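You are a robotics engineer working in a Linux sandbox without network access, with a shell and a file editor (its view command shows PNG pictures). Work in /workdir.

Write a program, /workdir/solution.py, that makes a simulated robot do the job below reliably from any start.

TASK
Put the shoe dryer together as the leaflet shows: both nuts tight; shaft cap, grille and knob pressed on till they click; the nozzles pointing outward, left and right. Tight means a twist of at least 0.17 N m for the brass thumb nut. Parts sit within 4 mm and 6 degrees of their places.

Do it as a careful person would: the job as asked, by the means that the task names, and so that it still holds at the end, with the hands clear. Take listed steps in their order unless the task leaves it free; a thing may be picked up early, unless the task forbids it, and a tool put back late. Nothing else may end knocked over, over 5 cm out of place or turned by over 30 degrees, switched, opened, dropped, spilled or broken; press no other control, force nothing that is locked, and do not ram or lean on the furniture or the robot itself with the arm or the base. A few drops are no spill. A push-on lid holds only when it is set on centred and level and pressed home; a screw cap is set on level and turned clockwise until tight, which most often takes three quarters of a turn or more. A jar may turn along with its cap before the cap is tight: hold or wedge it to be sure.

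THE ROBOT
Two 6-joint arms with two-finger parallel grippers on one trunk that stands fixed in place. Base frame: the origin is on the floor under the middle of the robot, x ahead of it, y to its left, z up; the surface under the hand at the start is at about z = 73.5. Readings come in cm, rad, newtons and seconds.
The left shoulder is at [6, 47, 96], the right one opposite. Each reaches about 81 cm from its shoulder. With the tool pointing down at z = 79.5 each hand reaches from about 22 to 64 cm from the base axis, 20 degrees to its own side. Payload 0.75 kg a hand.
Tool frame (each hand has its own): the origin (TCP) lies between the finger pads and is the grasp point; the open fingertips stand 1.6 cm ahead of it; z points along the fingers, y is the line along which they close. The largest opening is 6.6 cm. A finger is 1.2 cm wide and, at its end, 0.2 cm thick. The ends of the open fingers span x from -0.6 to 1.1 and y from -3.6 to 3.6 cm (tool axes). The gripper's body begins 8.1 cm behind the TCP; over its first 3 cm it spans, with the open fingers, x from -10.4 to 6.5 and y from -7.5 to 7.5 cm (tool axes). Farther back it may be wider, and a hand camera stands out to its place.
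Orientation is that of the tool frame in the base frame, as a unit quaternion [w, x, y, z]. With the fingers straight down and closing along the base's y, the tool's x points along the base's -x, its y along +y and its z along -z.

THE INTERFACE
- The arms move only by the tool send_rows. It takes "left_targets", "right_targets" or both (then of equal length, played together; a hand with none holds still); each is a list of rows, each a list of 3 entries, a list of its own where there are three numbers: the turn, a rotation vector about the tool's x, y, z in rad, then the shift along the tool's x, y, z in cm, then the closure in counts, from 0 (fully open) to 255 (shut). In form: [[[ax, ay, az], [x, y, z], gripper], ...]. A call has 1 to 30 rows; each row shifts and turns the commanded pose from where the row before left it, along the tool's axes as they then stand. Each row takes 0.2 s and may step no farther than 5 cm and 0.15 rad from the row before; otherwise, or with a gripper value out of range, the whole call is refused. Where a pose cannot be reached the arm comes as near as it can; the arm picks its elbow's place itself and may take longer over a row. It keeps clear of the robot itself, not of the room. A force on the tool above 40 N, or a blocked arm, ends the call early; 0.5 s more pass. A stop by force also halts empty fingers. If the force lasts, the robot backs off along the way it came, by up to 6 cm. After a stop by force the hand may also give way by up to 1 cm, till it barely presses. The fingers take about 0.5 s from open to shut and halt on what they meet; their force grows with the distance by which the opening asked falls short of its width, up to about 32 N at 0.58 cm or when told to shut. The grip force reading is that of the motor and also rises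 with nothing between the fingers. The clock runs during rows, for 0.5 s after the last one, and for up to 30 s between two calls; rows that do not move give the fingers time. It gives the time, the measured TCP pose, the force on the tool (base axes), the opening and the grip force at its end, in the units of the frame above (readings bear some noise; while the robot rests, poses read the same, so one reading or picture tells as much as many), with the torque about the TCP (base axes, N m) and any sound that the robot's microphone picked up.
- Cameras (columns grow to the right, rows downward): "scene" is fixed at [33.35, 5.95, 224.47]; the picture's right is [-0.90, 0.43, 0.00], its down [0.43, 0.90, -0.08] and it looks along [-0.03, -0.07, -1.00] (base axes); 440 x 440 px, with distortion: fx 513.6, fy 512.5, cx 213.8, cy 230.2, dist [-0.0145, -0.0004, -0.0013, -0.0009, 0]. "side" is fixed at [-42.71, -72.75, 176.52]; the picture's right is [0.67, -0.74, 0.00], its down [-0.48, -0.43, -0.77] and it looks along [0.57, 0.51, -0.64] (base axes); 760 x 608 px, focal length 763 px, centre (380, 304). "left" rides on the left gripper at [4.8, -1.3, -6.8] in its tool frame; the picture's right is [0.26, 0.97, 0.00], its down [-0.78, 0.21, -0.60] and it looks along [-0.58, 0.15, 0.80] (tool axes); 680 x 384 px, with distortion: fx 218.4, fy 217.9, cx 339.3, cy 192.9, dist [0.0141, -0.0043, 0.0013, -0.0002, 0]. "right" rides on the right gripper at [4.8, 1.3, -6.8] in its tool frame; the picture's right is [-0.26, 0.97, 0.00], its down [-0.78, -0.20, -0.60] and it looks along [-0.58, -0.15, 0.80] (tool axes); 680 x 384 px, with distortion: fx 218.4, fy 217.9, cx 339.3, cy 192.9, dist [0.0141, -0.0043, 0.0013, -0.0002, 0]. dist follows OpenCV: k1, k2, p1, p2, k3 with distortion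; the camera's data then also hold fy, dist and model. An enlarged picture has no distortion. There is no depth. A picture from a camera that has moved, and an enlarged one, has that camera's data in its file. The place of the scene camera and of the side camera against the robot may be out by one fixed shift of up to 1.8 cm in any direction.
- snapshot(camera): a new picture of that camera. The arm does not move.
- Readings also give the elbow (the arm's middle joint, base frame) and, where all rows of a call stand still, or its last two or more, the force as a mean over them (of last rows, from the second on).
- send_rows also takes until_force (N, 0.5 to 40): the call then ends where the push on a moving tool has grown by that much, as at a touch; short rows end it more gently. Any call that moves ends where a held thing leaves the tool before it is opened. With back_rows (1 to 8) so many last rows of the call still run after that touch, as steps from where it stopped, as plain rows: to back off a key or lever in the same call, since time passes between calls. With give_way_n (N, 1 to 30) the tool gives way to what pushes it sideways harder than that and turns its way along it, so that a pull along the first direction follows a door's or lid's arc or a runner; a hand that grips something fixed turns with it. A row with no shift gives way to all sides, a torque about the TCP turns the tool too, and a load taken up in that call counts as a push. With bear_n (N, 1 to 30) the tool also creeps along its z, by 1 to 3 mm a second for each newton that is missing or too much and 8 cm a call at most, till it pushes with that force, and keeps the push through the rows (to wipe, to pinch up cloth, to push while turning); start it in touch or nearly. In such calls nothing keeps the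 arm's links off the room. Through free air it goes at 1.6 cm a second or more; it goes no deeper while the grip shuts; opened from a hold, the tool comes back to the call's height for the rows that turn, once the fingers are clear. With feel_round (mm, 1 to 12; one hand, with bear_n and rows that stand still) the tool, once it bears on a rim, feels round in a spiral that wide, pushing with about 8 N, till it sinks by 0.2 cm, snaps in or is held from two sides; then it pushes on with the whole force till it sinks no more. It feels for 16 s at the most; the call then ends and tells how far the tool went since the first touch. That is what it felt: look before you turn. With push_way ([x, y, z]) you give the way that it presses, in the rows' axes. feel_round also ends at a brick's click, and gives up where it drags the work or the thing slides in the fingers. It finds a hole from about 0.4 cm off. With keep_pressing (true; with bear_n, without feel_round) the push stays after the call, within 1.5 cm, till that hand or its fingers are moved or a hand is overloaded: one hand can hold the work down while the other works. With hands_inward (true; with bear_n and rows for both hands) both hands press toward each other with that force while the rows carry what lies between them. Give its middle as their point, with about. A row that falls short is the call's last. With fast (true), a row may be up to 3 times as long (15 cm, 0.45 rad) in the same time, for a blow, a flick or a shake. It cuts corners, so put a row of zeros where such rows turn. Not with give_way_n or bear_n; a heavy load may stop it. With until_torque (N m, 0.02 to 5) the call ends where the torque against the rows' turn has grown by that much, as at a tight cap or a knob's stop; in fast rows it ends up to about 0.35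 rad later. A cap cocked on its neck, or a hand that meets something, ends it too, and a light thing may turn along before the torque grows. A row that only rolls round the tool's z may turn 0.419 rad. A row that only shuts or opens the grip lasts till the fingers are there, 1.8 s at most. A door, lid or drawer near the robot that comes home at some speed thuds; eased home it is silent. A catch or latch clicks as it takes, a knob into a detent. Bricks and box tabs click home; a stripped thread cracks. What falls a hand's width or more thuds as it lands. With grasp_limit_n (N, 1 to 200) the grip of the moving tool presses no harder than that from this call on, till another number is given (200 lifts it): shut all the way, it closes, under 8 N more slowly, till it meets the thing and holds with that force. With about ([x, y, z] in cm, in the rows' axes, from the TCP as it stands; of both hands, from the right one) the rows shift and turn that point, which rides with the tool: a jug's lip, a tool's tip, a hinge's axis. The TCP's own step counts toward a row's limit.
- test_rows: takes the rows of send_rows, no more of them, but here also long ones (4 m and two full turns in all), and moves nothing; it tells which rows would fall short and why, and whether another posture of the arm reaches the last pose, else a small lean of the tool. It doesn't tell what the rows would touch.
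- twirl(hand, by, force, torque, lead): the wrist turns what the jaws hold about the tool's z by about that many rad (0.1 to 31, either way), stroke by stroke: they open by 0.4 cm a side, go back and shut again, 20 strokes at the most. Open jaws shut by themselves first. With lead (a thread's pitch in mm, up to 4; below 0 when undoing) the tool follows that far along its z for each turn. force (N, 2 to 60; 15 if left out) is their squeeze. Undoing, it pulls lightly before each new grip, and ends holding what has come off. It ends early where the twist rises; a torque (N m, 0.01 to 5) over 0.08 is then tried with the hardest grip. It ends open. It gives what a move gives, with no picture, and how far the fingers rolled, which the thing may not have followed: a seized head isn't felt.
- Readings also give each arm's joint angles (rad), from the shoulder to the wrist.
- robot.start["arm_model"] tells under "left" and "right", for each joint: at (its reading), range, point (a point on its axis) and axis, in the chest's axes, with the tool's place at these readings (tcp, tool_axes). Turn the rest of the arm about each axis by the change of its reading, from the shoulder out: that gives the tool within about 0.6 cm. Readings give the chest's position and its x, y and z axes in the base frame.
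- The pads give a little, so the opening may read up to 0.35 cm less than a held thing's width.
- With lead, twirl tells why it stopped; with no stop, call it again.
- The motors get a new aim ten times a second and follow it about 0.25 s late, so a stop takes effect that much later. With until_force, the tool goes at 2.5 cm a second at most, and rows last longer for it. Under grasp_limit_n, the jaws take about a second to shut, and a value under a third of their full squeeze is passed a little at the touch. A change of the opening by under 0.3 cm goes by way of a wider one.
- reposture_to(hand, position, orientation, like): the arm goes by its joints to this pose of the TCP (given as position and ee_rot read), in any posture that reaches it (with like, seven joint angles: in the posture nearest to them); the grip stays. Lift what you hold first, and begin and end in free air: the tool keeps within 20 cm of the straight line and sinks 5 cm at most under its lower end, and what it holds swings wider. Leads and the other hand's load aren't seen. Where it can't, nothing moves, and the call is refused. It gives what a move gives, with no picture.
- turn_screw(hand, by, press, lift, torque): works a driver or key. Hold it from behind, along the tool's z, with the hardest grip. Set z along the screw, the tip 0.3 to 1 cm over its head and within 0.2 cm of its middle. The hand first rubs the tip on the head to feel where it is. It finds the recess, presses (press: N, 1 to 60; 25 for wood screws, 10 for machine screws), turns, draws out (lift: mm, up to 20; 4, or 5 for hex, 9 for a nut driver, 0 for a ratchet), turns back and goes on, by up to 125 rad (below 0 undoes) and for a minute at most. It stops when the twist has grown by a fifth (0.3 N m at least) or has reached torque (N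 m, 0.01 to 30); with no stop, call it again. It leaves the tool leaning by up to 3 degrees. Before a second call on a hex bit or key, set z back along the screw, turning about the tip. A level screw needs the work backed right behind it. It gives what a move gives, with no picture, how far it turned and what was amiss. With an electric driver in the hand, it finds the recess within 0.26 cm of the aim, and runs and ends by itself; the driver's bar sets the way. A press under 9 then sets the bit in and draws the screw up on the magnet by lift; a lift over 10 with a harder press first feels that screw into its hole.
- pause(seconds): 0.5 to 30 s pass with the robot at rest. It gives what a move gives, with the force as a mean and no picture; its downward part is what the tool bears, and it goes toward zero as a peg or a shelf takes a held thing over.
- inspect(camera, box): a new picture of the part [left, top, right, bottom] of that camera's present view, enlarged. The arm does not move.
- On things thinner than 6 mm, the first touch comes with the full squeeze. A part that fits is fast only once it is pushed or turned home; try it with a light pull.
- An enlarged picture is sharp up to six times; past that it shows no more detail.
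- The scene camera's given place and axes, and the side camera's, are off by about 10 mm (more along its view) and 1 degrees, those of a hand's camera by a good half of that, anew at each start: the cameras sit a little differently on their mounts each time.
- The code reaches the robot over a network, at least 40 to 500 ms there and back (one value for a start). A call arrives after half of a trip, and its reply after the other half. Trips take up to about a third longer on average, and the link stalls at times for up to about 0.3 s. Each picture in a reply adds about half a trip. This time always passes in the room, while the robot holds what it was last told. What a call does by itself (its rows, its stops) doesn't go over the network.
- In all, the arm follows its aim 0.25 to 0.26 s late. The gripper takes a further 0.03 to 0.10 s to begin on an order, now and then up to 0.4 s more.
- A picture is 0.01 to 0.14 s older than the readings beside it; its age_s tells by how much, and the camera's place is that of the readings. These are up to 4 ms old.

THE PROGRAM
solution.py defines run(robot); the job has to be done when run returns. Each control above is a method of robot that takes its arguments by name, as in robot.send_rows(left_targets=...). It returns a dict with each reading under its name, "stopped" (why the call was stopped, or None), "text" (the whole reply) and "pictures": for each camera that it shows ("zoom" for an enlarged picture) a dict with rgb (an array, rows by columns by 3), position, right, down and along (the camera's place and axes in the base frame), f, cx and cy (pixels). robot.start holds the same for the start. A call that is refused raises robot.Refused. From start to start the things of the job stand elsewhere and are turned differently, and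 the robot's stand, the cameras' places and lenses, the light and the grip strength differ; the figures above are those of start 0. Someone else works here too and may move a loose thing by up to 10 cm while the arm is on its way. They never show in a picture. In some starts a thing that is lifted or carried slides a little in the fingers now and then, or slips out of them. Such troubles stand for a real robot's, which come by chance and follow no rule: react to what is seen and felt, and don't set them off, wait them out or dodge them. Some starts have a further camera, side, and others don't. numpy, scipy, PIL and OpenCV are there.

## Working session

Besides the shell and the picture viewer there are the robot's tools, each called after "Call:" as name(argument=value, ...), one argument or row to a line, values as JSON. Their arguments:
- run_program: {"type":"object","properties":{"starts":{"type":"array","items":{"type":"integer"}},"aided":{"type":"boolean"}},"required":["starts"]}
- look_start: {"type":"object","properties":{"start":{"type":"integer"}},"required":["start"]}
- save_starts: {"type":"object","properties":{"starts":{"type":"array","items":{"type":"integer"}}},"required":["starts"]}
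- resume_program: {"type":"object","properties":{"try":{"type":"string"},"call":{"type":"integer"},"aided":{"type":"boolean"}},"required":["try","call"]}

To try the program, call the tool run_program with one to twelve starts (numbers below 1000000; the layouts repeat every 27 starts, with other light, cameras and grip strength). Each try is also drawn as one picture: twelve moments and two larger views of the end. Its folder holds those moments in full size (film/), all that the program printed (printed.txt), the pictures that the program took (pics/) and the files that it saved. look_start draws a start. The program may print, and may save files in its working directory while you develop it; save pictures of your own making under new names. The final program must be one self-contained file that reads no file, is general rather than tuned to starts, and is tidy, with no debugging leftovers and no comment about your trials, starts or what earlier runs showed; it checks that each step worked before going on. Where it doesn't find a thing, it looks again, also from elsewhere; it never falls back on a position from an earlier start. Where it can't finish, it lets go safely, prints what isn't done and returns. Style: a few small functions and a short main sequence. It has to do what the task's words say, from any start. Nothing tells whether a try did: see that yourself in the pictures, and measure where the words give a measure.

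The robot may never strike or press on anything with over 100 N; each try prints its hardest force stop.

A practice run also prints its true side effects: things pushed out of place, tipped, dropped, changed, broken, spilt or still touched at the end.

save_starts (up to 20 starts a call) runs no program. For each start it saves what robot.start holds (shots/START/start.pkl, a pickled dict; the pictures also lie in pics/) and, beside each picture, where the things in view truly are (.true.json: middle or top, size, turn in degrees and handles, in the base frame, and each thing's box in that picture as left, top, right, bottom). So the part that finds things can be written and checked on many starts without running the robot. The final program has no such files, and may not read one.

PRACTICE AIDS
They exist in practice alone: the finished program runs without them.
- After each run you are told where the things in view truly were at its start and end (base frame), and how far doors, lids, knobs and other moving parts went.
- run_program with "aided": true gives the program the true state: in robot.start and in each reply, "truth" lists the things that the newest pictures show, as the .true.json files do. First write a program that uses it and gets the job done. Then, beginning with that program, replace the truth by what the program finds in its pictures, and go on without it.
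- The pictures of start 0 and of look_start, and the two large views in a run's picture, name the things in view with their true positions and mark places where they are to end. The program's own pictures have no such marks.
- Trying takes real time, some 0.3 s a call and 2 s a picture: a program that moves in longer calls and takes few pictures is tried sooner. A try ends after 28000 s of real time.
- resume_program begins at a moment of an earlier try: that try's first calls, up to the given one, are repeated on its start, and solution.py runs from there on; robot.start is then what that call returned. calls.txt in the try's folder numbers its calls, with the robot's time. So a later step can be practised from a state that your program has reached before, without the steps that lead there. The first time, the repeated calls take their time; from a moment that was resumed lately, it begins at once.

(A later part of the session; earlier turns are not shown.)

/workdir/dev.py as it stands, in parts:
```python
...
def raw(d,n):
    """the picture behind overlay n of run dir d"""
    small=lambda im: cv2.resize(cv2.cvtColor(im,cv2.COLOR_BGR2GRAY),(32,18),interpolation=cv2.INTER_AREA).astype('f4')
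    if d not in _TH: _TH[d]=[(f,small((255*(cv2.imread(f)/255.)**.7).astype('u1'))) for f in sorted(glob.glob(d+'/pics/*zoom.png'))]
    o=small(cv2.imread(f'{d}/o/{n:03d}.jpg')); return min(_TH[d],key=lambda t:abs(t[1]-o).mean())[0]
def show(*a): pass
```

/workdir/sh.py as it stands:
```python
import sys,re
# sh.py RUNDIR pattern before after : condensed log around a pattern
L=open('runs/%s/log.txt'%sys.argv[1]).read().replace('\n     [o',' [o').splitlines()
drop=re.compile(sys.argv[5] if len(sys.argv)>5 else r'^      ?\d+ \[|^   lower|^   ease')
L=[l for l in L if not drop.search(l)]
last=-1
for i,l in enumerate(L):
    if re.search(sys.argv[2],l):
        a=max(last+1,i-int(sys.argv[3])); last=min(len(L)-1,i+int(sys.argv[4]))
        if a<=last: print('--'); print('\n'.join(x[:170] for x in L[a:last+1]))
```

View /workdir/runs/034_start103/film.png

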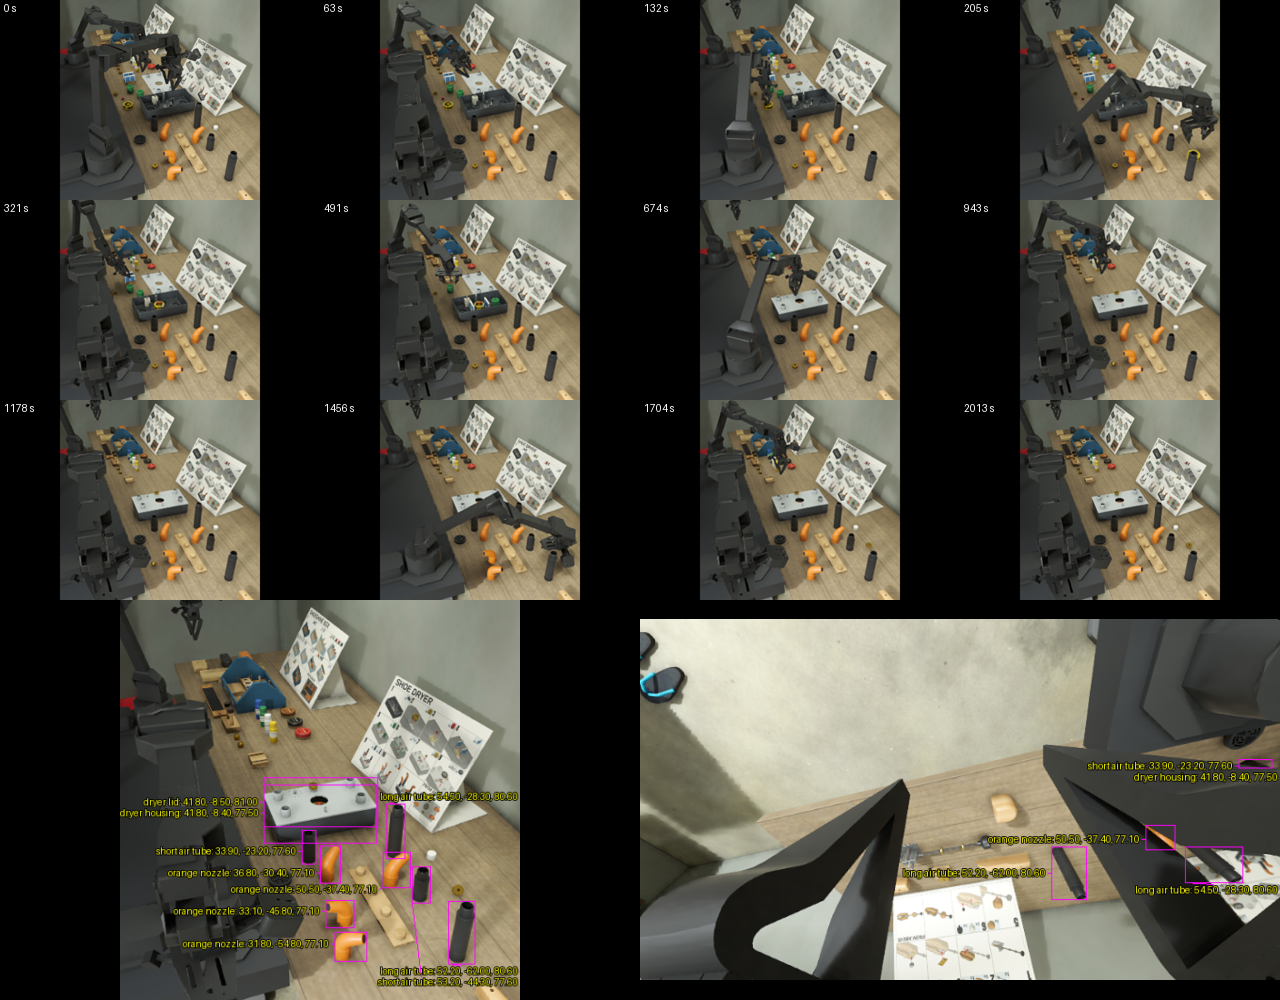

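```bash
cd /workdir; rm -f v/a.png; python mm.py 500 3 034_start103:121,122,134 034_start186:124,125,130; grep -n "nut" src/b_models.py; cat mm.py; ls runs/034_start103 runs/034_start103/pics | head -30
```

```text
13:         "lid": circle(0.435, 0.4, -1).at((*TIMER, 0)), "nut": circle(0.32, 1.56, -1, 30)}
100:    "nut": (rod(1.19, 0.66, 1.56, 0, 0.1) + circle(1.19, 0.66, 0, 50) + circle(1.17, 1.56, 0, 70) + MARKS["nut"]
import sys,cv2,numpy as np
# mm.py W COLS run:n,n,n run:n,n ... -> v/a.png (all tiles cropped/padded to 16:9)
W,C=int(sys.argv[1]),int(sys.argv[2]); H=W*385//680; ims=[]
for a in sys.argv[3:]:
    r,ns=a.split(':')
    for n in ns.split(','):
        im=cv2.imread('runs/%s/o/%03d.jpg'%(r,int(n))); k=min(W/im.shape[1],H/im.shape[0]); im=cv2.resize(im,None,fx=k,fy=k,interpolation=cv2.INTER_AREA)
        t=np.zeros((H,W,3),'u1'); t[:min(H,im.shape[0]),:min(W,im.shape[1])]=im[:H,:W]; cv2.putText(t,r.split('start')[1]+':'+n,(2,16),0,.6,(0,255,255),2); ims.append(t)
while len(ims)%C: ims.append(ims[0]*0)
cv2.imwrite('v/a.png',np.vstack([np.hstack(ims[i:i+C]) for i in range(0,len(ims),C)]))
runs/034_start103:
calls.txt
film
film.png
log.txt
o
over0.pkl
over1.pkl
over2.pkl
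pics
printed.txt
solution.py
st_survey.pkl

runs/034_start103/pics:
000_left.json
000_left.png
000_right.json
000_right.png
000_scene.json
000_scene.png
000_side.json
000_side.png
008_zoom.json
008_zoom.png
009_zoom.json
009_zoom.png
010_zoom.json
010_zoom.png
011_zoom.json
```

View /workdir/v/a.png

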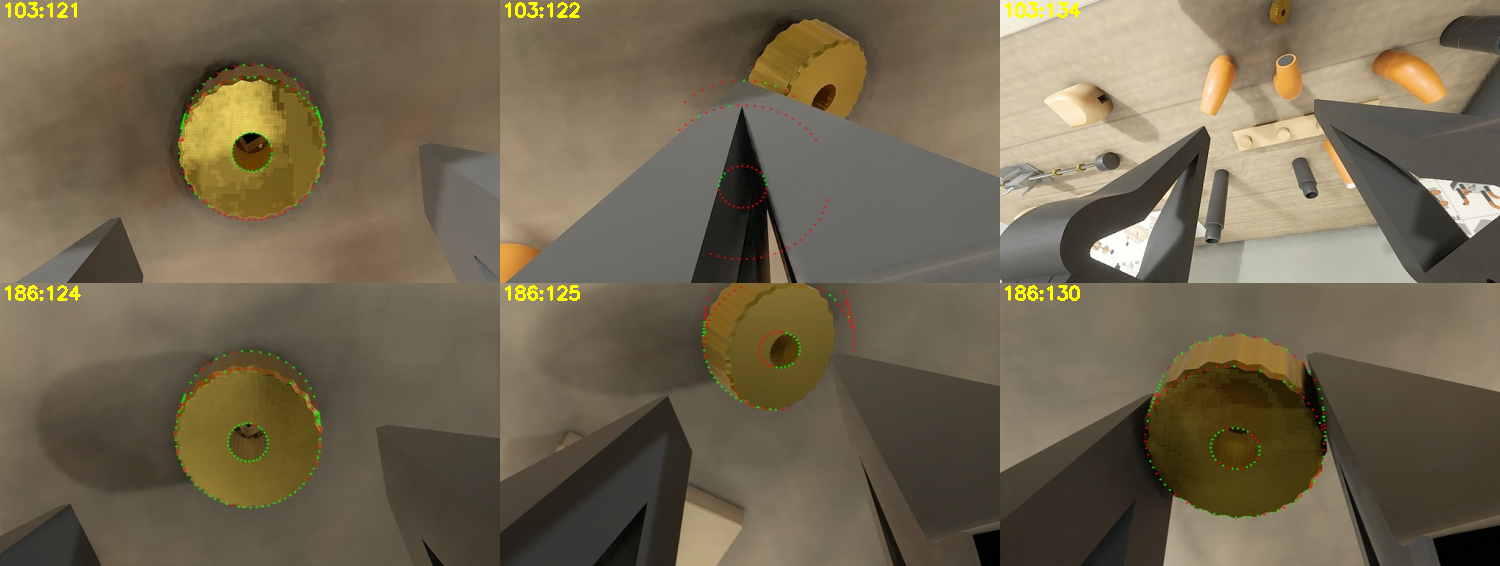

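```bash
cd /workdir; python sh.py 034_start182 "MOVE filter" 0 60 | cut -c1-140 | sed -n 1,130p
```

```text
--
MOVE filter left True 7.0 [31.1  42.02 78.95] [-0.12  0.04 -0.99] [36.55 -3.51 74.3 ]
  travel right [ 24. -66. 106.] risk 1.3 37
  travel left [31.55 41.88 83.8 ] risk 1.1 32
  track filter 0.6 116 0.6 [ 0.01 -0.15  0.01] [ 0.11 -0.04 -2.83] [o048] c209
  track filter 0.56 160 0.56 [-0.01 -0.04  0.01] [-0.09  0.04  0.25] [o049] c211
  at pick [ 0.02 -0.02  0.03]
  hold 0.45 189 0.72 [ -1.39   0.06  -0.29  -1.49 -19.98  -0.75] [o050] c217
  travel left [35.78 -3.52 84.89] risk 1.0 25
  housing 0.52 346 [-0.01  0.04 -0.1 ] [ 0.42  0.44 -0.45] [o051] c220
  hold 0.51 201 0.72 [ 1.3   0.08 -0.02 -0.69 18.92  0.39] [o052] c221
  seat 0.52 320 [0.05 0.02 0.01] load off [  1.25  -0.05   5.63  -0.58 -19.59  -1.47] [o053] c221
  hold 0.51 200 0.72 [-0.05 -0.16 -0.25  1.01 -0.75 -0.57] [o054] c223
  seat 0.65 263 [ 0.03 -0.07  0.05] load off [0.1  0.63 3.59 1.23 0.82 0.99] [o055] c223
  hold 0.49 201 0.72 [-0.12  0.2  -0.14 -0.97 -0.6  -0.37] [o056] c230
   press 6 3.1 [-1.4  0.6  8.7] [ 0.15 -0.54  1.34 -0.05 -1.69 -0.47]
   press 8 3.13 [-4.1  8.1 -0.6] [ 0.05 -0.43  1.17 -0.23 -1.3  -0.34]
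   press 10 3.06 [ 2.1 -5.9  6.3] [ 0.01  0.53  2.58 -0.11 -0.69 -0.3 ]
   press 12 2.62 [ 1.5 -2.1  7.5] [ 0.13  0.76  1.81 -0.04 -1.01 -0.06]
  hold 0.58 234 0.73 [ 0.95 -0.27 -0.51  0.98 12.75  0.99] [o057] c235
   in 3.26 [-0.19 -0.    0.98]
  housing 0.68 312 [-0.01 -0.07  0.07] [-0.12  0.2   0.08] [o058] c237
  hold 0.51 247 0.72 [ 0.11  0.02  0.05  0.01  1.38 -0.57] [o059] c238
  seat 0.68 309 [-0.01 -0.    0.02] load off [  0.17   0.14   5.45   0.87 -11.8   -0.08] [o060] c238
  hold 0.47 248 0.72 [ 0.02  0.02  0.24  0.21  0.46 -0.57] [o061] c240
  seat 0.67 290 [0.01 0.03 0.03] load off [-0.05 -0.24  3.79 -0.44 -0.63  0.59] [o062] c240
  housing 0.7 310 [-0.04  0.08  0.01] [0.23 0.13 0.06] [o063] c243
  hold 0.44 268 0.72 [-0.09  0.05 -0.06 -0.36 -1.39 -0.5 ] [o064] c244
  seat 0.7 306 [-0.   -0.    0.02] load off [-0.12 -0.15  5.81 -0.8   0.99  0.93] [o065] c244
  hold 0.47 268 0.72 [-0.01 -0.    0.07 -0.05 -0.02  0.23] [o066] c246
  seat 0.68 305 [ 0.04 -0.05  0.02] load off [ 0.11 -0.36  4.23 -0.75 -0.58 -0.17] [o067] c246
  hold 0.62 252 0.72 [-0.04 -0.01 -0.09  0.01 -0.53  0.54] [o068] c263
   press 6 0.97 [ 3.6 -3.2  7.8] [-0.16  1.12 -0.52  0.46  0.47 -0.2 ]
   press 8 0.93 [-0.8 -0.7 12.1] [ 0.    0.82 -0.48  0.39 -0.13  0.22]
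   press 10 0.93 [ 2.1 -0.5 12.1] [-0.08  0.91 -1.14  0.2   0.26  0.23]
   press 12 0.94 [-7.  10.   6.6] [ 0.04  0.79 -1.07  0.43 -0.06  0.23]
  hold 0.48 225 0.72 [-0.02 -0.05 -0.12  0.45 -0.85 -0.41] [o069] c272
   in 1.06 [0.   0.01 1.  ]
  travel left [37.01 -3.49 83.91] risk 1.8 39
  housing 0.6 449 [ 0.   -0.02  0.08] [-0.16  0.02  0.14] [o070] c276
  hold 0.56 243 0.72 [-0.04  0.03 -0.02 -0.46 -0.16  0.69] [o071] c277
  seat 0.59 452 [0.02 0.05 0.06] load off [-0.27 -0.02  5.49  0.8   0.1  -0.95] [o072] c277
  hold 0.57 241 0.72 [-0.01  0.    0.05  0.04 -0.14 -0.02] [o073] c279
  seat 0.61 414 [-0.02 -0.    0.03] load off [ 0.14 -0.46  4.16 -1.19 -0.39 -0.15] [o074] c279
  housing 0.62 437 [ 0.02 -0.02  0.05] [-0.15 -0.02 -0.05] [o075] c282
  hold 0.55 238 0.72 [ 0.   -0.01  0.01  0.09 -0.12  0.01] [o076] c283
  seat 0.62 438 [-0.   -0.    0.02] load off [-0.06 -0.09  5.5  -1.02 -0.27  0.18] [o077] c283
  hold 0.54 236 0.72 [-0.08  0.01 -0.08 -0.07 -0.98 -0.01] [o078] c285
  seat 0.61 401 [-0.02  0.01  0.01] load off [ 0.38 -0.5   3.9  -1.19 -1.53 -0.17] [o079] c285
  hold 0.46 216 0.72 [-0.17  0.   -0.01  0.3  -2.85 -0.75] [o080] c306
   press 6 1.07 [-7.9  6.7  4.1] [ 0.78  1.82 -0.56  0.06  0.03  0.05]
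   press 8 1.09 [ 0.  -4.3  5.2] [ 0.32  2.38  0.45  0.2   1.05 -0.04]
   press 10 1.08 [ 5.4 -9.1  9.9] [ 0.16  2.67  0.44 -0.12  0.59  0.09]
   press 12 1.05 [-1.2  1.1 14.4] [ 0.12  2.44 -0.02  0.13 -0.6   0.09]
  hold 0.56 197 0.73 [ 0.44  0.1   0.58 -0.71  0.98  0.45] [o081] c315
   in 0.46 [-0.02  0.02  1.  ]
  housing 0.58 483 [0.14 0.07 0.03] [-0.08 -0.11  0.46] [o082] c319
  track filter 0.67 189 0.67 [ 0.19 -0.05  0.19] [-0.86  0.09 -0.09] [o083] c320
  FINAL filter False [-0.15 -0.15  0.67 -1.87 -0.98  0.17]
Trouble: the filter does not sit right
  travel left [  2.  80. 106.] risk 1.7 51
  housing 0.56 813 [0.06 0.01 0.  ] [0.04 0.   0.18] [o084] c331
--
MOVE filter right True 3.9 [36.16 -3.55 79.86] [ 0.02 -0.03 -1.  ] [36.73 -3.51 74.3 ]
  travel right [36.1  -3.44 84.36] risk 1.1 31
  track filter 0.55 239 0.55 [ 0.31  0.06 -0.12] [2.   1.04 0.  ] [o086] c334
  track filter 0.57 228 0.57 [-0.    0.02 -0.43] [-0.05 -0.24 -0.1 ] [o087] c336
  track filter 0.62 232 0.62 [ 0.11 -0.04  0.12] [-0.04 -0.9  -0.11] [o088] c338
  at pick [0.09 0.15 0.07]
  hold 0.58 211 0.7 [ 0.11 -0.17 -0.05  2.46  0.85 -0.06] [o089] c346
  travel right [36.41 -3.29 85.02] risk 0.5 8
  housing 0.69 612 [ 0.05 -0.05  0.04] [ 0.24  0.6  -0.03] [o090] c348
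  hold 0.52 237 0.7 [ 0.25  0.01 -0.2  -0.51  1.88  0.88] [o091] c349
  seat 0.69 557 [-0.01 -0.02  0.  ] load off [ 0.21  0.3   6.44  0.05 -2.21 -0.77] [o092] c349
  hold 0.51 243 0.7 [ 0.3   0.01 -0.22 -0.24  2.22  0.35] [o093] c351
  seat 0.75 482 [-0.   -0.04 -0.08] load off [ 0.24  0.    3.82 -0.29 -2.18 -0.63] [o094] c351
  housing 0.68 573 [-0.02  0.   -0.02] [0.18 0.31 0.04] [o095] c362
  hold 0.59 216 0.7 [-0.63  0.08 -0.86  0.49 -9.02 -1.45] [o096] c363
  seat 0.72 528 [-0.02 -0.01 -0.04] load off [-0.66 -0.17  6.17  0.14  8.79  0.43] [o097] c363
  hold 0.58 207 0.7 [-0.02  0.01 -0.13 -0.   -0.72 -0.1 ] [o098] c365
  seat 0.73 491 [-0.05 -0.01 -0.04] load off [0.07 0.4  4.64 0.91 0.32 0.22] [o099] c365
  housing 0.68 571 [-0.03  0.01 -0.03] [ 0.27  0.53 -0.02] [o100] c391
  hold 0.53 244 0.7 [ 0.48 -0.04  0.56 -0.87  4.73  1.91] [o101] c392
  seat 0.71 511 [-0.02 -0.03 -0.1 ] load off [ 0.58 -0.34  4.54 -1.15 -5.11 -2.1 ] [o102] c392
  hold 0.48 246 0.7 [ 0.01 -0.03  0.01  0.31  0.13 -0.05] [o103] c394
  seat 0.72 505 [-0.03 -0.01 -0.04] load off [ 0.62 -0.21  4.05  0.61 -0.95 -0.06] [o104] c394
  travel right [37.5  -3.72 84.18] risk 1.3 39
  housing 0.63 549 [-0.69 -0.    0.02] [-0.11 -0.09 -1.84] [o105] c412
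  hold 0.37 242 0.7 [ 0.05  0.04  0.03 -0.54  0.76  0.13] [o106] c413
  seat 0.67 498 [0.   0.01 0.03] load off [0.43 0.36 5.72 0.95 1.07 2.24] [o107] c413
  hold 0.48 242 0.7 [ 0.07 -0.   -0.05  0.19  0.56 -0.13] [o108] c415
  seat 0.66 380 [-0.01  0.04 -0.  ] load off [-0.16 -0.05  3.53 -0.18  0.76 -0.1 ] [o109] c415
  hold 0.4 257 0.7 [ 0.12 -0.05 -0.31  0.54 -0.58 -0.15] [o110] c425
   press 6 3.24 [-3.1 -2.3  7.1] [-0.33  0.83  0.2  -0.09 -0.13 -0.16]
   press 8 3.27 [1.4 2.7 4.2] [-0.22  0.95  0.68  0.02  0.16 -0.14]
   press 10 3.26 [-2.4 -1.3  6.6] [-0.2   1.29  0.71  0.04 -0.25 -0.13]
   press 12 3.17 [2.1 3.3 7.4] [-0.15  1.71  1.06  0.19  0.03  0.05]
  hold 0.43 161 0.69 [ 0.06 -0.03 -0.1   0.76  0.19  0.83] [o111] c430
   in 3.27 [0.01 0.03 1.  ]
  housing 0.64 571 [ 0.02 -0.01 -0.01] [-0.04 -0.16 -0.13] [o112] c432
  hold 0.33 243 0.69 [-0.07  0.1   0.02 -1.17 -0.64 -0.04] [o113] c433
  seat 0.68 554 [ 0.01  0.01 -0.04] load off [-0.62  0.1   5.74 -0.42  0.16 -0.18] [o114] c433
  hold 0.4 235 0.69 [ 0.04 -0.   -0.02  0.42  0.37 -1.49] [o115] c435
  seat 0.66 384 [-0.03  0.05 -0.01] load off [-0.28 -0.12  3.55 -0.6   0.94  1.33] [o116] c435
  housing 0.65 527 [-0.01  0.01 -0.01] [-0.02 -0.09  0.1 ] [o117] c443
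  hold 0.57 193 0.69 [-0.22  0.03 -1.08  0.92 28.46 -1.39] [o118] c444
Trouble: the filter has swung round in the fingers
  travel right [ 44.37 -53.83  79.13] risk 1.4 41
  hold 0.51 201 0.69 [-0.09 -0.08  0.03  0.38 -2.03 -0.08] [o119] c447
Trouble: something keeps the filter off the table
  travel right [ 62.77 -51.47  79.14] risk 1.6 44
  hold 0.44 149 0.69 [ 0.06 -0.   -0.13  0.66  1.21 -0.9 ] [o120] c453
Trouble: something keeps the filter off the table
  travel right [ 51.94 -47.41  79.04] risk 1.1 31
  hold 0.45 150 0.69 [-0.03 -0.    0.01  0.05 -0.85  0.2 ] [o121] c460
  track filter 0.38 240 0.38 [-1.53 -1.74 -0.68] [ 0.04 -0.09 -0.35] [o122] c468
  travel right [ 24. -66. 106.] risk 0.5 13
  housing 0.55 825 [0.04 0.   0.  ] [ 0.03 -0.    0.1 ] [o123] c478
  found lid 0.59 [46.23 33.14 73.5 ] 1.0 [o124] c478
MOVE filter right True 3.5 [ 51.21 -48.93  80.66] [ 0.07  0.01 -1.  ] [35.88 -3.53 74.3 ]
  travel right [ 50.97 -48.97  85.15] risk 1.1 33
  track filter 0.37 287 0.37 [-0.43 -0.53 -0.75] [0.73 0.69 0.28] [o125] c481
Trouble: the filter is not where it was
  travel right [ 24. -66. 106.] risk 1.1 33
--
  housing 0.55 825 [0.04 0.   0.  ] [ 0.04 -0.    0.1 ] [o126] c492
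  found lid 0.59 [46.23 33.14 73.5 ] 1.0
  AUDIT filter [ 51.2 -48.8  76.7] 90 89.5 [o127] c492
MOVE filter left True 6.2 [29.72 37.8  78.95] [-0.11  0.04 -0.99] [35.88 -3.53 74.3 ]
  travel left [30.17 37.63 83.8 ] risk 1.2 36
```

```bash
cd /workdir; sed -n 1,143p src/b_models.py
```

```text
# ---------------------------------------------------------------- the parts (cm, origin under the middle)

FEET, RIM, DECK, SPIGOT = 0.2, 6.0, 6.4, 2.2
RINGS = [(9.2, 0), (-9.2, 0)]
GUIDES = [(4.2, 0), (-4.2, 0)]
STUDS = [(0, 5.6), (0, -5.6)]
TIMER = (5.2, -5.2)
SPIGOTS = [(10.2, 4.0), (-10.2, 4.0), (10.2, -4.0), (-10.2, -4.0)]
PEGS = [(x, 0) for x in (-10.65, -3.55, 3.55, 10.65)]
MARKS = {"housing": block(1.49, 1.28, 0.4, 5.12, 1, 0.3).at((5.22, -5.3, 0)),
         "lid": circle(0.435, 0.4, -1).at((*TIMER, 0)), "nut": circle(0.32, 1.56, -1, 30)}
PLATFORM = solid((-20, 17.5), (-61, 61), (76.8, 84.2)) + rod(9, 84.2, 100).at((6, 47, 0), (6, -47, 0))


def at_height(spots, z):
    return [(x, y, z) for x, y in spots]


def pin(radius, low, high, face, shade):
    return rod(radius, low, high - 0.2, shade) + circle(face, high, 1)


def box_shape():
    """The outside of the housing."""
    shape = rectangle(13.35, 7.45, 0.1, -1, 0.9, 0.5) + solid((-13.2, 13.2), (-7.2, 7.2), (0, 0.4))
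    for k in (-1, 1):
        shape += solid((-13.0, 13.0), (k * 7.1, k * 7.5), (0.2, 5.85))
        shape += solid((k * 13.1, k * 13.5), (-7.0, 7.0), (0.2, 5.85))
    return shape


def pins_shape():
    """The studs and the timer's shaft."""
    return (pin(0.24, RIM, 7.85, 0.21, 0).at(*at_height(STUDS, 0))
            + pin(0.295, 5.2, 7.3, 0.21, -1).at((*TIMER, 0)))


def inside_shape():
    """What the open housing shows."""
    corners = [(0.79, 2.72), (0.79, 3.59), (-0.79, 3.59), (-0.79, 2.72), (-0.49, 2.72), (-0.49, 3.31),
               (0.49, 3.31), (0.49, 2.72), (0.79, 2.72)]
    guide = path(at_height(corners, 3.4), 1) + solid((-0.75, 0.75), (2.75, 3.55), (0.4, 3.3))
    return (bead(rectangle(13.3, 7.28, 5.8, 0, 0.65, 0.4), 0.16)
            + ring(2.09, 2.41, 1.5).at(*at_height(RINGS, 0))
            + guide.at(*[(x, y, 0, a) for x, y in GUIDES for a in (0, math.pi)])
            + circle(2.04, 1.53, 1) + pin(0.29, 1.7, 4.75, 0.19, -1)
            + (rod(0.79, 0.4, RIM, -1, 0.4) + circle(0.79, RIM)).at(*at_height(STUDS, 0))
            + MARKS["housing"])


def lid_shape():
    spigot = (rod(1.3, 0.4, 2.15) + cone(1.3, 2.15, 1.19, 2.6) + ring(0.98, 1.19, 2.6) + circle(1.3, 0.4, -1))
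    return (solid((-13.5, 13.5), (-7.5, 7.5), (0, 0.4)) + rectangle(13.5, 7.5, 0.4, 1, 0, 0.4)
            + circle(2.37, 0.4, -1) + circle(0.36, 0.4, -1).at(*at_height(STUDS, 0))
            + MARKS["lid"] + spigot.at(*at_height(SPIGOTS, 0)))


def filter_shape():
    window = (path([(2.8, -0.38, 0.4), (2.8, -0.38, 4.38), (0.2, -0.38, 4.38), (0.2, -0.38, 0.4)], -1, 0.2)
              + path([(0.2, -0.27, 0.4), (2.8, -0.27, 0.4)], -1))
    half = (window.at((0, 0, 0), (-3, 0, 0)) + path([(-3.17, -0.38, 4.77), (3.17, -0.38, 4.77)], 1)
            + path([(3.18, -0.3, 4.78), (3.18, 0.3, 4.78)], 1, 0.06) + path([(3.18, -0.3, 0.02), (3.18, 0.3, 0.02)], 0, 0.06)
            + path([(3.18, -0.38, 4.7), (3.18, -0.38, 0.02), (-3.18, -0.38, 0.02), (-3.18, -0.38, 4.7)]))
    half += solid((2.8, 3.2), (-0.4, 0.4), (0, 4.8))
    return (half.at((0, 0, 0, 0), (0, 0, 0, math.pi)) + solid((-3.2, 3.2), (-0.28, 0.28), (0, 4.8))
            + solid((-3.2, 3.2), (-0.4, 0.4), (4.38, 4.8)))


def grille_shape():
    rings = sum((circle(r, 1.17) for r in (2.19, 1.8, 1.59, 1.2, 0.99, 0.6)), Shape())
    return rod(2.8, 0.28, 1.17) + circle(2.8, 0.28) + circle(2.8, 1.17) + rod(2.3, 0, 0.28) + rings


def tube_shape(height):
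    shoulder = height - SPIGOT
    return (rod(1.7, 0, shoulder - 0.04, -1) + circle(1.71, 0, -1) + circle(1.68, shoulder - 0.04)
            + rod(1.3, shoulder, height - 0.3) + cone(1.3, height - 0.3, 1.15, height)
            + circle(1.15, height) + circle(1.0, height, -1))


def nozzle_shape():
    pipe, mouth = horn([(0.03, 2.4, 1.76), (0.215, 4.1, 1.56), (1.12, 5.165, 1.484),
                        (2.67, 5.93, 1.287), (4.22, 6.47, 1.05)])
    opening = circle(0.845, 0.03, -1, 44) + circle(0.97, 0.03, 0, 24)
    return pipe + opening.moved(mouth) + rod(1.7, 0, 2.4) + circle(1.7, 0) + circle(1.4, 0)


SHAPES = {
    "housing": box_shape() + pins_shape() + inside_shape(),
    "closed housing": box_shape() + pins_shape() + lid_shape().at((0, 0, RIM)),
    "lid": lid_shape(),
    "fan": (Shape(hulls=rod(2.7, 0, 2.2).hulls) + ring(2.09, 2.7, 2.2) + ring(0.35, 0.7, 2.2)
            + circle(2.68, 0) + circle(2.7, 2.0, 1)),
    "cap": (rod(0.7, 0, 1.2, 0, 0.1) + circle(0.7, 0, 0, 40) + circle(0.7, 1.2, 0, 40)
            + cone(0.7, 1.2, 0.37, 1.5) + circle(0.37, 1.5, 1, 30)),
    "filter": filter_shape(),
    "pot": rod(2.0, 0, 4.0) + circle(1.99, 0.05) + bead(circle(1.8, 3.97), 0.2) + Shape(hulls=rod(1.85, 4, 4.2).hulls),
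    "nut": (rod(1.19, 0.66, 1.56, 0, 0.1) + circle(1.19, 0.66, 0, 50) + circle(1.17, 1.56, 0, 70) + MARKS["nut"]
            + Shape(hulls=rod(0.55, 0, 0.66).hulls)),
    "grille": grille_shape(),
    "knob": rod(1.2, 0, 1.35, 0, 0.1) + circle(1.19, 0, 0, 50) + circle(1.14, 1.46, 1, 70),
    "long tube": tube_shape(14.2),
    "short tube": tube_shape(8.2),
    "nozzle": nozzle_shape(),
    "rack": block(12.6, 2.4, 0, 0.8, 1, 0.4) + (rod(1.1, 0.8, 2.0) + circle(1.1, 2.0)).at(*at_height(PEGS, 0)),
    "stand": block(2.7, 3.8, 0, 2.4),
}


def finger_edges(width):
    """The fingers' outline as the hand camera sees it, in the tool frame."""
    shape = Shape()
    for k in (-1, 1):
        corners = [(1.49, 1.58, -1.5), (0.89, 0.15, 1.6), (0.89, 0, 1.6), (-0.12, 0, 1.6), (-2.09, 0.56, -4)]
        shape += path([(x, k * (width / 2 + y), z) for x, y, z in corners], -k, 0.12)
    return shape


FINGER = np.array([(1.6, -0.15, 0.9, 0, 0.2), (-1.5, -1.25, 1.5, 0.3, 1.6),
                   (-5.5, -2.9, 3.1, 0.7, 3.1), (-8.1, -3, 3, 0.9, 3.1)])
PALM = [((-3, 3), (-8.2, 8.2), (-11, -8)), ((-11, -3), (-2.9, 2.9), (-14.5, -9.6)),
        ((3, 6.7), (-2.7, 2.7), (-11, -6.5)), ((-3.8, 3.8), (-3.8, 3.8), (-24, -11))]
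PALM_HULLS = [solid(*spans).hulls[0] for spans in PALM]


def finger_hulls(width, margin=0.0):
    return [Hull(np.array([(x, k * (width / 2 + y), z + margin) for z, x0, x1, y0, y1 in FINGER
                           for x in (x0 - margin, x1 + margin) for y in (y0 - margin, y1 + margin)])) for k in (-1, 1)]


@functools.cache
def hand_points(width):
    """Points on the skin of the hand, in the tool frame; the fingers come first."""
    points = []
    for z in (1.6, 1.1, 0.5, -0.2, -1, -2, -3.2, -4.5, -6):
        x0, x1, y0, y1 = (np.interp(-z, -FINGER[:, 0], column) for column in FINGER.T[1:])
        points += [(x, k * (width / 2 + y), z) for x in np.linspace(x0, x1, 3) for y in (y0, y1) for k in (-1, 1)]
    for spans in PALM:
        grid = itertools.product(*[np.linspace(a, b, 2 + int((b - a) / 2.8)) for a, b in spans])
        points += [p for p in grid if any(v in span for v, span in zip(p, spans))]
    return np.array(points)
```

```bash
cd /workdir; rm -f v/a.png; python mm.py 500 3 034_start182:49,50,52,54,55,56,57,62,67,68,69,81; awk '/MOVE filter/{n++} n==1' runs/034_start182/log.txt | grep -v "\[o" | sed -n 12,75p | cut -c1-120
```

```text
  seat 0.52 320 [0.05 0.02 0.01] load off [  1.25  -0.05   5.63  -0.58 -19.59  -1.47]
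  hold 0.51 200 0.72 [-0.05 -0.16 -0.25  1.01 -0.75 -0.57]
  seat 0.65 263 [ 0.03 -0.07  0.05] load off [0.1  0.63 3.59 1.23 0.82 0.99]
      0 [0.1  0.63] 0.79 [-4.1  7.6  0.1] [-1.23 -0.82 -0.99] [0. 0.]
      1 [0.18 0.23] 0.76 [-3.   6.2 -0.3] [-1.12 -1.17 -1.09] [0. 0.]
      2 [-0.01  0.12] 0.61 [-2.2  3.3  0.8] [-1.24 -1.16 -0.99] [0. 0.]
      3 [ 0.12 -0.14] 0.58 [ 1.2 -1.7  3.8] [-0.67 -0.74 -0.71] [0. 0.]
      4 [ 0.12 -0.11] 0.5 [ 2.  -5.2  9.5] [-0.68 -0.4  -0.37] [0. 0.]
      5 [-0.05 -0.06] 0.3 [ 2.3 -8.1  7.6] [-0.7  -0.51 -0.14] [0. 0.]
      6 [-0.1  -0.02] 0.22 [ 3.2 -6.3  7. ] [-0.82 -0.5  -0.15] [0.   0.04]
  hold 0.49 201 0.72 [-0.12  0.2  -0.14 -0.97 -0.6  -0.37]
   lower [-0.   -0.    3.13] [ 3.2 -6.3  7. ]
   press 6 3.1 [-1.4  0.6  8.7] [ 0.15 -0.54  1.34 -0.05 -1.69 -0.47]
   press 8 3.13 [-4.1  8.1 -0.6] [ 0.05 -0.43  1.17 -0.23 -1.3  -0.34]
   press 10 3.06 [ 2.1 -5.9  6.3] [ 0.01  0.53  2.58 -0.11 -0.69 -0.3 ]
   press 12 2.62 [ 1.5 -2.1  7.5] [ 0.13  0.76  1.81 -0.04 -1.01 -0.06]
  hold 0.58 234 0.73 [ 0.95 -0.27 -0.51  0.98 12.75  0.99]
   in 3.26 [-0.19 -0.    0.98]
  housing 0.68 312 [-0.01 -0.07  0.07] [-0.12  0.2   0.08]
  hold 0.51 247 0.72 [ 0.11  0.02  0.05  0.01  1.38 -0.57]
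  seat 0.68 309 [-0.01 -0.    0.02] load off [  0.17   0.14   5.45   0.87 -11.8   -0.08]
  hold 0.47 248 0.72 [ 0.02  0.02  0.24  0.21  0.46 -0.57]
  seat 0.67 290 [0.01 0.03 0.03] load off [-0.05 -0.24  3.79 -0.44 -0.63  0.59]
      0 [-0.05 -0.24] 0.99 [-2.3  4.5  0.3] [ 0.44  0.63 -0.59] [0.   0.04]
      1 [ 0.01 -0.25] 0.87 [ 1.6 -3.6  9.7] [ 0.67  0.62 -0.5 ] [0.   0.04]
  housing 0.7 310 [-0.04  0.08  0.01] [0.23 0.13 0.06]
  hold 0.44 268 0.72 [-0.09  0.05 -0.06 -0.36 -1.39 -0.5 ]
  seat 0.7 306 [-0.   -0.    0.02] load off [-0.12 -0.15  5.81 -0.8   0.99  0.93]
  hold 0.47 268 0.72 [-0.01 -0.    0.07 -0.05 -0.02  0.23]
  seat 0.68 305 [ 0.04 -0.05  0.02] load off [ 0.11 -0.36  4.23 -0.75 -0.58 -0.17]
      0 [ 0.11 -0.36] 1.43 [ 1.6 -0.6 -1.1] [0.75 0.58 0.17] [0.   0.04]
      1 [ 0.03 -0.22] 0.94 [ 5.5 -7.2  2.3] [0.87 0.69 0.14] [0.   0.04]
      2 [0.04 0.01] 0.73 [ 5.2 -7.8 -0.4] [0.88 0.8  0.24] [0.   0.04]
      3 [0.03 0.03] 0.47 [ 6.  -7.5  0.6] [0.88 0.8  0.24] [0.   0.04]
      4 [0.04 0.04] 0.36 [ 6.1 -8.1 -0.1] [0.88 0.8  0.24] [0.   0.04]
      5 [ 0.02 -0.  ] 1.02 [-4.4  5.9 -0.2] [0.87 0.68 0.37] [0.   0.04]
      6 [ 0.09 -0.05] 0.76 [ 2.6 -3.3 -0.1] [1.   0.9  0.36] [0.   0.04]
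      7 [0.05 0.04] 0.13 [ 5.3 -8.2  0.6] [0.88 0.8  0.36] [0.   0.04]
      8 [0.03 0.04] 0.02 [-0.3  2.3 -2.1] [0.88 0.8  0.35] [0.   0.04]
      9 [0.03 0.04] 0.61 [-1.9  1.5  0.4] [0.88 0.8  0.35] [0.   0.04]
      10 [ 0.04 -0.01] 0.51 [ 0.8 -0.7  1.8] [0.99 0.79 0.23] [0.   0.04]
      11 [0.02 0.03] 0.45 [-3.8  6.8 -0.2] [0.76 0.69 0.36] [0.   0.04]
      12 [0.04 0.04] 0.38 [-4.2  7.4  0.3] [0.64 0.58 0.48] [0.   0.04]
      13 [0.04 0.04] 0.31 [-3.3  6.1  1.3] [0.64 0.58 0.48] [0.   0.04]
      14 [0.03 0.01] 0.07 [ 2.2 -2.5  0.5] [0.63 0.47 0.37] [0.   0.04]
      15 [0.03 0.01] 0.04 [ 1.5 -1.6  0.7] [0.63 0.47 0.37] [0.   0.04]
      16 [0.03 0.04] -0.54 [ 5.9 -6.3  0.8] [0.76 0.58 0.47] [0.   0.04]
  hold 0.62 252 0.72 [-0.04 -0.01 -0.09  0.01 -0.53  0.54]
   lower [-0.   -0.    2.34] [ 5.9 -6.3  0.8]
   lower [0.02 0.01 2.22] [0.8 0.5 1.2]
   lower [ 0.03 -0.06  1.91] [1.2 0.  1.8]
   lower [ 0.05 -0.04  1.16] [-0.7  3.   1.6]
   lower [ 0.08 -0.05  1.05] [0.8 1.9 5.6]
   press 6 0.97 [ 3.6 -3.2  7.8] [-0.16  1.12 -0.52  0.46  0.47 -0.2 ]
   press 8 0.93 [-0.8 -0.7 12.1] [ 0.    0.82 -0.48  0.39 -0.13  0.22]
   press 10 0.93 [ 2.1 -0.5 12.1] [-0.08  0.91 -1.14  0.2   0.26  0.23]
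   press 12 0.94 [-7.  10.   6.6] [ 0.04  0.79 -1.07  0.43 -0.06  0.23]
  hold 0.48 225 0.72 [-0.02 -0.05 -0.12  0.45 -0.85 -0.41]
   in 1.06 [0.   0.01 1.  ]
  travel left [37.01 -3.49 83.91] risk 1.8 39
  housing 0.6 449 [ 0.   -0.02  0.08] [-0.16  0.02  0.14]
  hold 0.56 243 0.72 [-0.04  0.03 -0.02 -0.46 -0.16  0.69]
  seat 0.59 452 [0.02 0.05 0.06] load off [-0.27 -0.02  5.49  0.8   0.1  -0.95]
  hold 0.57 241 0.72 [-0.01  0.    0.05  0.04 -0.14 -0.02]
```

View /workdir/v/a.png

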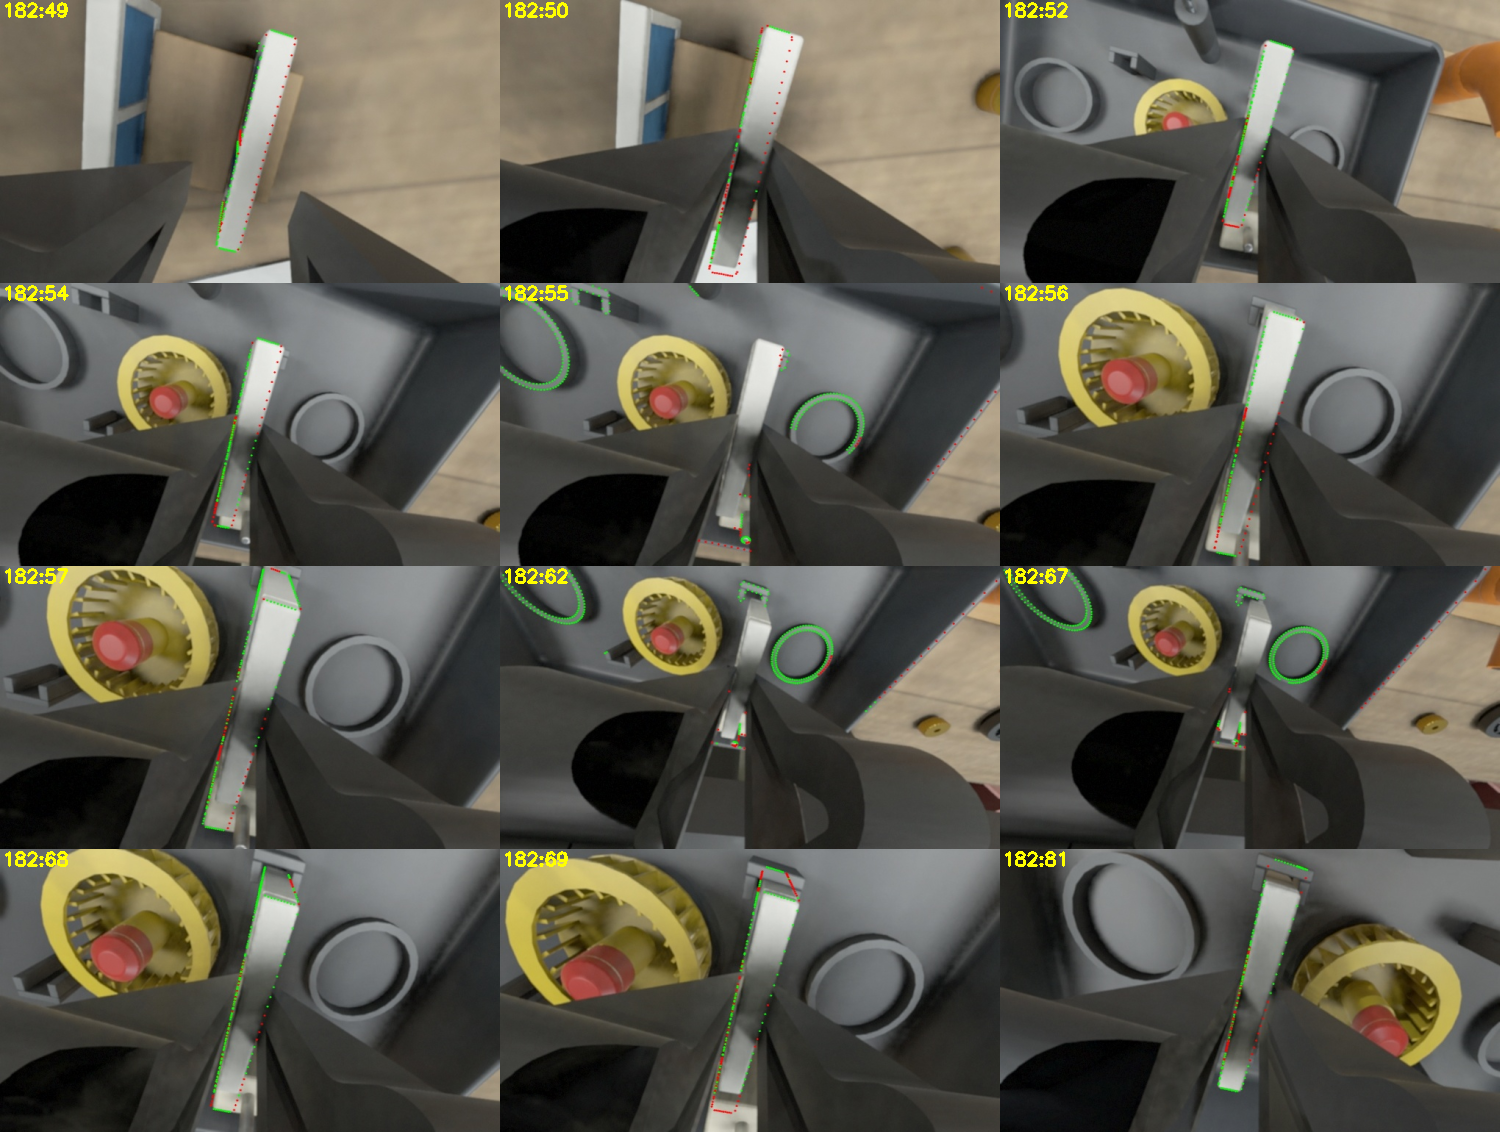

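```bash
cd /workdir; rm -f v/a.png; cat > t54.py <<'E'
from dev import *
d='runs/034_start182'; ims=[]
for n in (49,52,68):
    f=raw(d,n); print(f,open(f[:-4]+'.json').read()[:300].replace('\n',''))
    a=cv2.imread(f); b=cv2.imread(f'{d}/o/{n:03d}.jpg')
    ims.append(np.vstack([cv2.resize(x[:,240:460],None,fx=2,fy=2,interpolation=cv2.INTER_CUBIC) for x in (b,)]))
cv2.imwrite('v/a.png',np.hstack(ims))
E
python t54.py; sed -n 60,244p src/a_geom.py
```

```text
runs/034_start182/pics/242_zoom.png {"position": [27.56, 41.91, 90.16], "right": [0.1542, 0.9876, 0.0323], "down": [0.8536, -0.1495, 0.499], "along": [0.4976, -0.0494, -0.866], "f": 483.7, "cx": 353.5, "cy": 362.4, "age_s": 0.079}
runs/034_start182/pics/253_zoom.png {"position": [37.01, -2.91, 92.16], "right": [0.1184, -0.9918, 0.0478], "down": [-0.9823, -0.11, 0.1517], "along": [-0.1451, -0.0649, -0.9873], "f": 294.7, "cx": 358.3, "cy": 238.1, "age_s": 0.065}
runs/034_start182/pics/296_zoom.png {"position": [41.43, -3.03, 86.9], "right": [0.1246, -0.9918, -0.028], "down": [-0.766, -0.1141, 0.6327], "along": [-0.6307, -0.0575, -0.7739], "f": 355.2, "cx": 357.7, "cy": 264.4, "age_s": 0.081}
    return pose(T[:3, 3] + shift, T[:3, :3])


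def raised(T, height):
    """One pose or many, this much higher."""
    return T + pose(height * UP) - np.eye(4)


def nudged(T, step, pivot):
    """T shifted by step[:3] and turned by step[3:] about pivot."""
    R = turn(step[3:])
    return pose(pivot + step[:3] + R @ (T[:3, 3] - pivot), R @ T[:3, :3])


def offset(T, start, point=(0, 0, 0)):
    """Shift of a body point and turn that lead from start to T."""
    return np.r_[carry(T, point) - carry(start, point), turn_of(T[:3, :3] @ start[:3, :3].T)]


def between(a, b):
    """The shortest turn from direction a to direction b."""
    axis = cross(a, b)
    return turn(unit(axis) * math.atan2(norm(axis), np.dot(a, b)))


def angle_between(a, b):
    return math.atan2(norm(cross(a, b)), np.dot(a, b))


# ---------------------------------------------------------------- shapes

class Hull:
    """A convex solid."""

    def __init__(self, corners, planes=None):
        if planes is None:
            hull = ConvexHull(corners)
            corners = hull.points[hull.vertices]
            planes = np.unique(hull.equations.round(5), axis=0)
        self.corners, self.planes = corners, planes
        self.middle = corners.mean(0)
        self.radius = norm(corners - self.middle, axis=1).max()

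    def moved(self, T):
        normals = self.planes[:, :3] @ T[:3, :3].T
        return Hull(carry(T, self.corners), np.c_[normals, self.planes[:, 3] - normals @ T[:3, 3]])

    def gap(self, points):
        return (points @ self.planes[:, :3].T + self.planes[:, 3]).max(-1)

    def hides(self, points, eye, skin=0.04):
        rays = eye - points
        along = np.clip(((self.middle - points) * rays).sum(1) / (rays * rays).sum(1), 0, 1)
        hidden = norm(points + along[:, None] * rays - self.middle, axis=1) < self.radius
        if hidden.any():
            height = points[hidden] @ self.planes[:, :3].T + self.planes[:, 3] + skin
            rate = rays[hidden] @ self.planes[:, :3].T
            cut = -height / np.where(abs(rate) < 1e-9, 1e-9, rate)
            enter = np.where(rate < 0, cut, 0).max(1)
            hidden[hidden] = np.maximum(enter, 0) < np.where(rate >= 0, cut, 1).min(1)
        return hidden


class Shape:
    """What a thing shows: sharp edges (point, tangent, shade), round sections whose
    outline depends on the view (centre, axis, shade, radius, taper) and solid hulls.
    Shade is 1 where the inner (left) side is the lighter one, -1 the darker, 0 either."""

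    def __init__(self, edges=(), sections=(), hulls=()):
        self.edges = np.reshape(edges, (-1, 7))
        self.sections = np.reshape(sections, (-1, 9))
        self.hulls = list(hulls)

    def __add__(self, other):
        return Shape(np.r_[self.edges, other.edges], np.r_[self.sections, other.sections],
                     self.hulls + other.hulls)

    def moved(self, T):
        def move(rows):
            return np.c_[carry(T, rows[:, :3]), rows[:, 3:6] @ T[:3, :3].T, rows[:, 6:]]
        return Shape(move(self.edges), move(self.sections), [h.moved(T) for h in self.hulls])

    def at(self, *places):
        return sum((self.moved(flat(*p)) for p in places), Shape())

    def corners(self):
        return np.concatenate([h.corners for h in self.hulls] or [self.edges[:, :3]])

    def middle(self):
        return (self.corners.min(0) + self.corners.max(0)) / 2

    def radius(self):
        return norm(self.corners - self.middle, axis=1).max()

    def body(self):
        """Points spread through the inside."""
        points = np.random.default_rng(0).uniform(self.corners.min(0), self.corners.max(0), (1000, 3))
        return points[np.min([h.gap(points) for h in self.hulls], 0) < -0.08][:40]

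    def contours(self, eye):
        """Points and tangents of all edges and outlines, as seen from eye."""
        centre, axis, shade, radius, taper = np.split(self.sections, [3, 6, 7, 8], axis=1)
        rise = ((eye - centre) * axis).sum(1, keepdims=True)
        across = eye - centre - rise * axis
        cos = (radius + taper * rise) / np.maximum(norm(across, axis=1, keepdims=True), 1e-6)
        sin = np.sqrt(np.clip(1 - cos ** 2, 0, 1))
        rows = [self.edges]
        for side in (-1, 1):
            out = cos * unit(across) + side * sin * cross(axis, unit(across))
            point = centre + radius * out
            tangent = unit(cross(eye - point, out - taper * axis))
            rows.append(np.c_[point, tangent, shade][abs(cos[:, 0]) < 0.97])
        return np.concatenate(rows)


def circle(radius, z, shade=0, count=None):
    a = np.linspace(0, 2 * math.pi, count or 16 + 12 * round(radius * 2), endpoint=False)
    return Shape([(radius * math.cos(t), radius * math.sin(t), z, -math.sin(t), math.cos(t), 0, shade) for t in a])


def path(points, shade=0, spacing=0.25):
    shape = Shape()
    for a, b in itertools.pairwise(np.array(points, float)):
        count = max(1, round(norm(b - a) / spacing))
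        shape += Shape([(*(a + (k + 0.5) / count * (b - a)), *unit(b - a), shade) for k in range(count)])
    return shape


def rectangle(x, y, z, shade=0, corner=0.0, spacing=0.25):
    """The level outline from -x to x and -y to y, its corners rounded."""
    angles = np.linspace(0, math.pi / 2, 4 if corner else 1)
    points = [(a * (x - corner) + corner * math.cos(t), b * (y - corner) + corner * math.sin(t), z)
              for k, (a, b) in enumerate([(1, 1), (-1, 1), (-1, -1), (1, -1)]) for t in angles + k * math.pi / 2]
    return path(points + points[:1], shade, spacing)


def solid(*spans):
    return Shape(hulls=[Hull(np.array(list(itertools.product(*spans)), float))])


def block(x, y, low, high, shade=0, spacing=0.25):
    shape = solid((-x, x), (-y, y), (low, high)) + rectangle(x, y, high, shade, 0, spacing)
    for a, b in itertools.product((-x, x), (-y, y)):
        shape += path([(a, b, low), (a, b, high)], 0, spacing)
    return shape


def cone(r0, z0, r1, z1, shade=0, spacing=0.2):
    count = max(1, round((z1 - z0) / spacing))
    steps = (np.arange(count) + 0.5) / count
    sections = [(0, 0, z0 + s * (z1 - z0), 0, 0, 1, shade, r0 + s * (r1 - r0), (r1 - r0) / (z1 - z0)) for s in steps]
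    corners = np.r_[circle(r0, z0, 0, 14).edges, circle(r1, z1, 0, 14).edges][:, :3]
    return Shape(sections=sections, hulls=[Hull(corners)])


def rod(radius, low, high, shade=0, spacing=0.2):
    return cone(radius, low, radius, high, shade, spacing)


def ring(inner, outer, z):
    """A level ring that is lighter than what lies beside it."""
    return circle(inner, z, -1) + circle(outer, z, 1)


def bead(edges, radius, shade=0):
    """A rounded edge whose middle line runs along the given edges."""
    rows = edges.edges
    return Shape(sections=np.c_[rows[:, :6], np.tile((shade, radius, 0), (len(rows), 1))])


def horn(knots, count=28):
    """A bent pipe through the knots (x, z, radius); also the pose of its mouth."""
    curve = CubicSpline(np.linspace(0, 1, len(knots)), knots)
    steps = np.linspace(0, 1, count + 1)
    sections, frames = [], []
    for (x, z, r), (dx, dz, dr) in zip(curve(steps), curve(steps, 1)):
        frames.append(pose((x, 0, z), turn((0, math.atan2(dx, dz), 0))))
        sections.append((x, 0, z, *frames[-1][:3, 2], 0, r, dr / math.hypot(dx, dz)))
    rims = [circle(s[7] - 0.02, 0, 0, 12).moved(T).edges[:, :3] for s, T in zip(sections, frames)]
    hulls = [Hull(np.r_[a, b]) for a, b in itertools.pairwise(rims[::4])]
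    return Shape(sections=sections, hulls=hulls), frames[-1]
```

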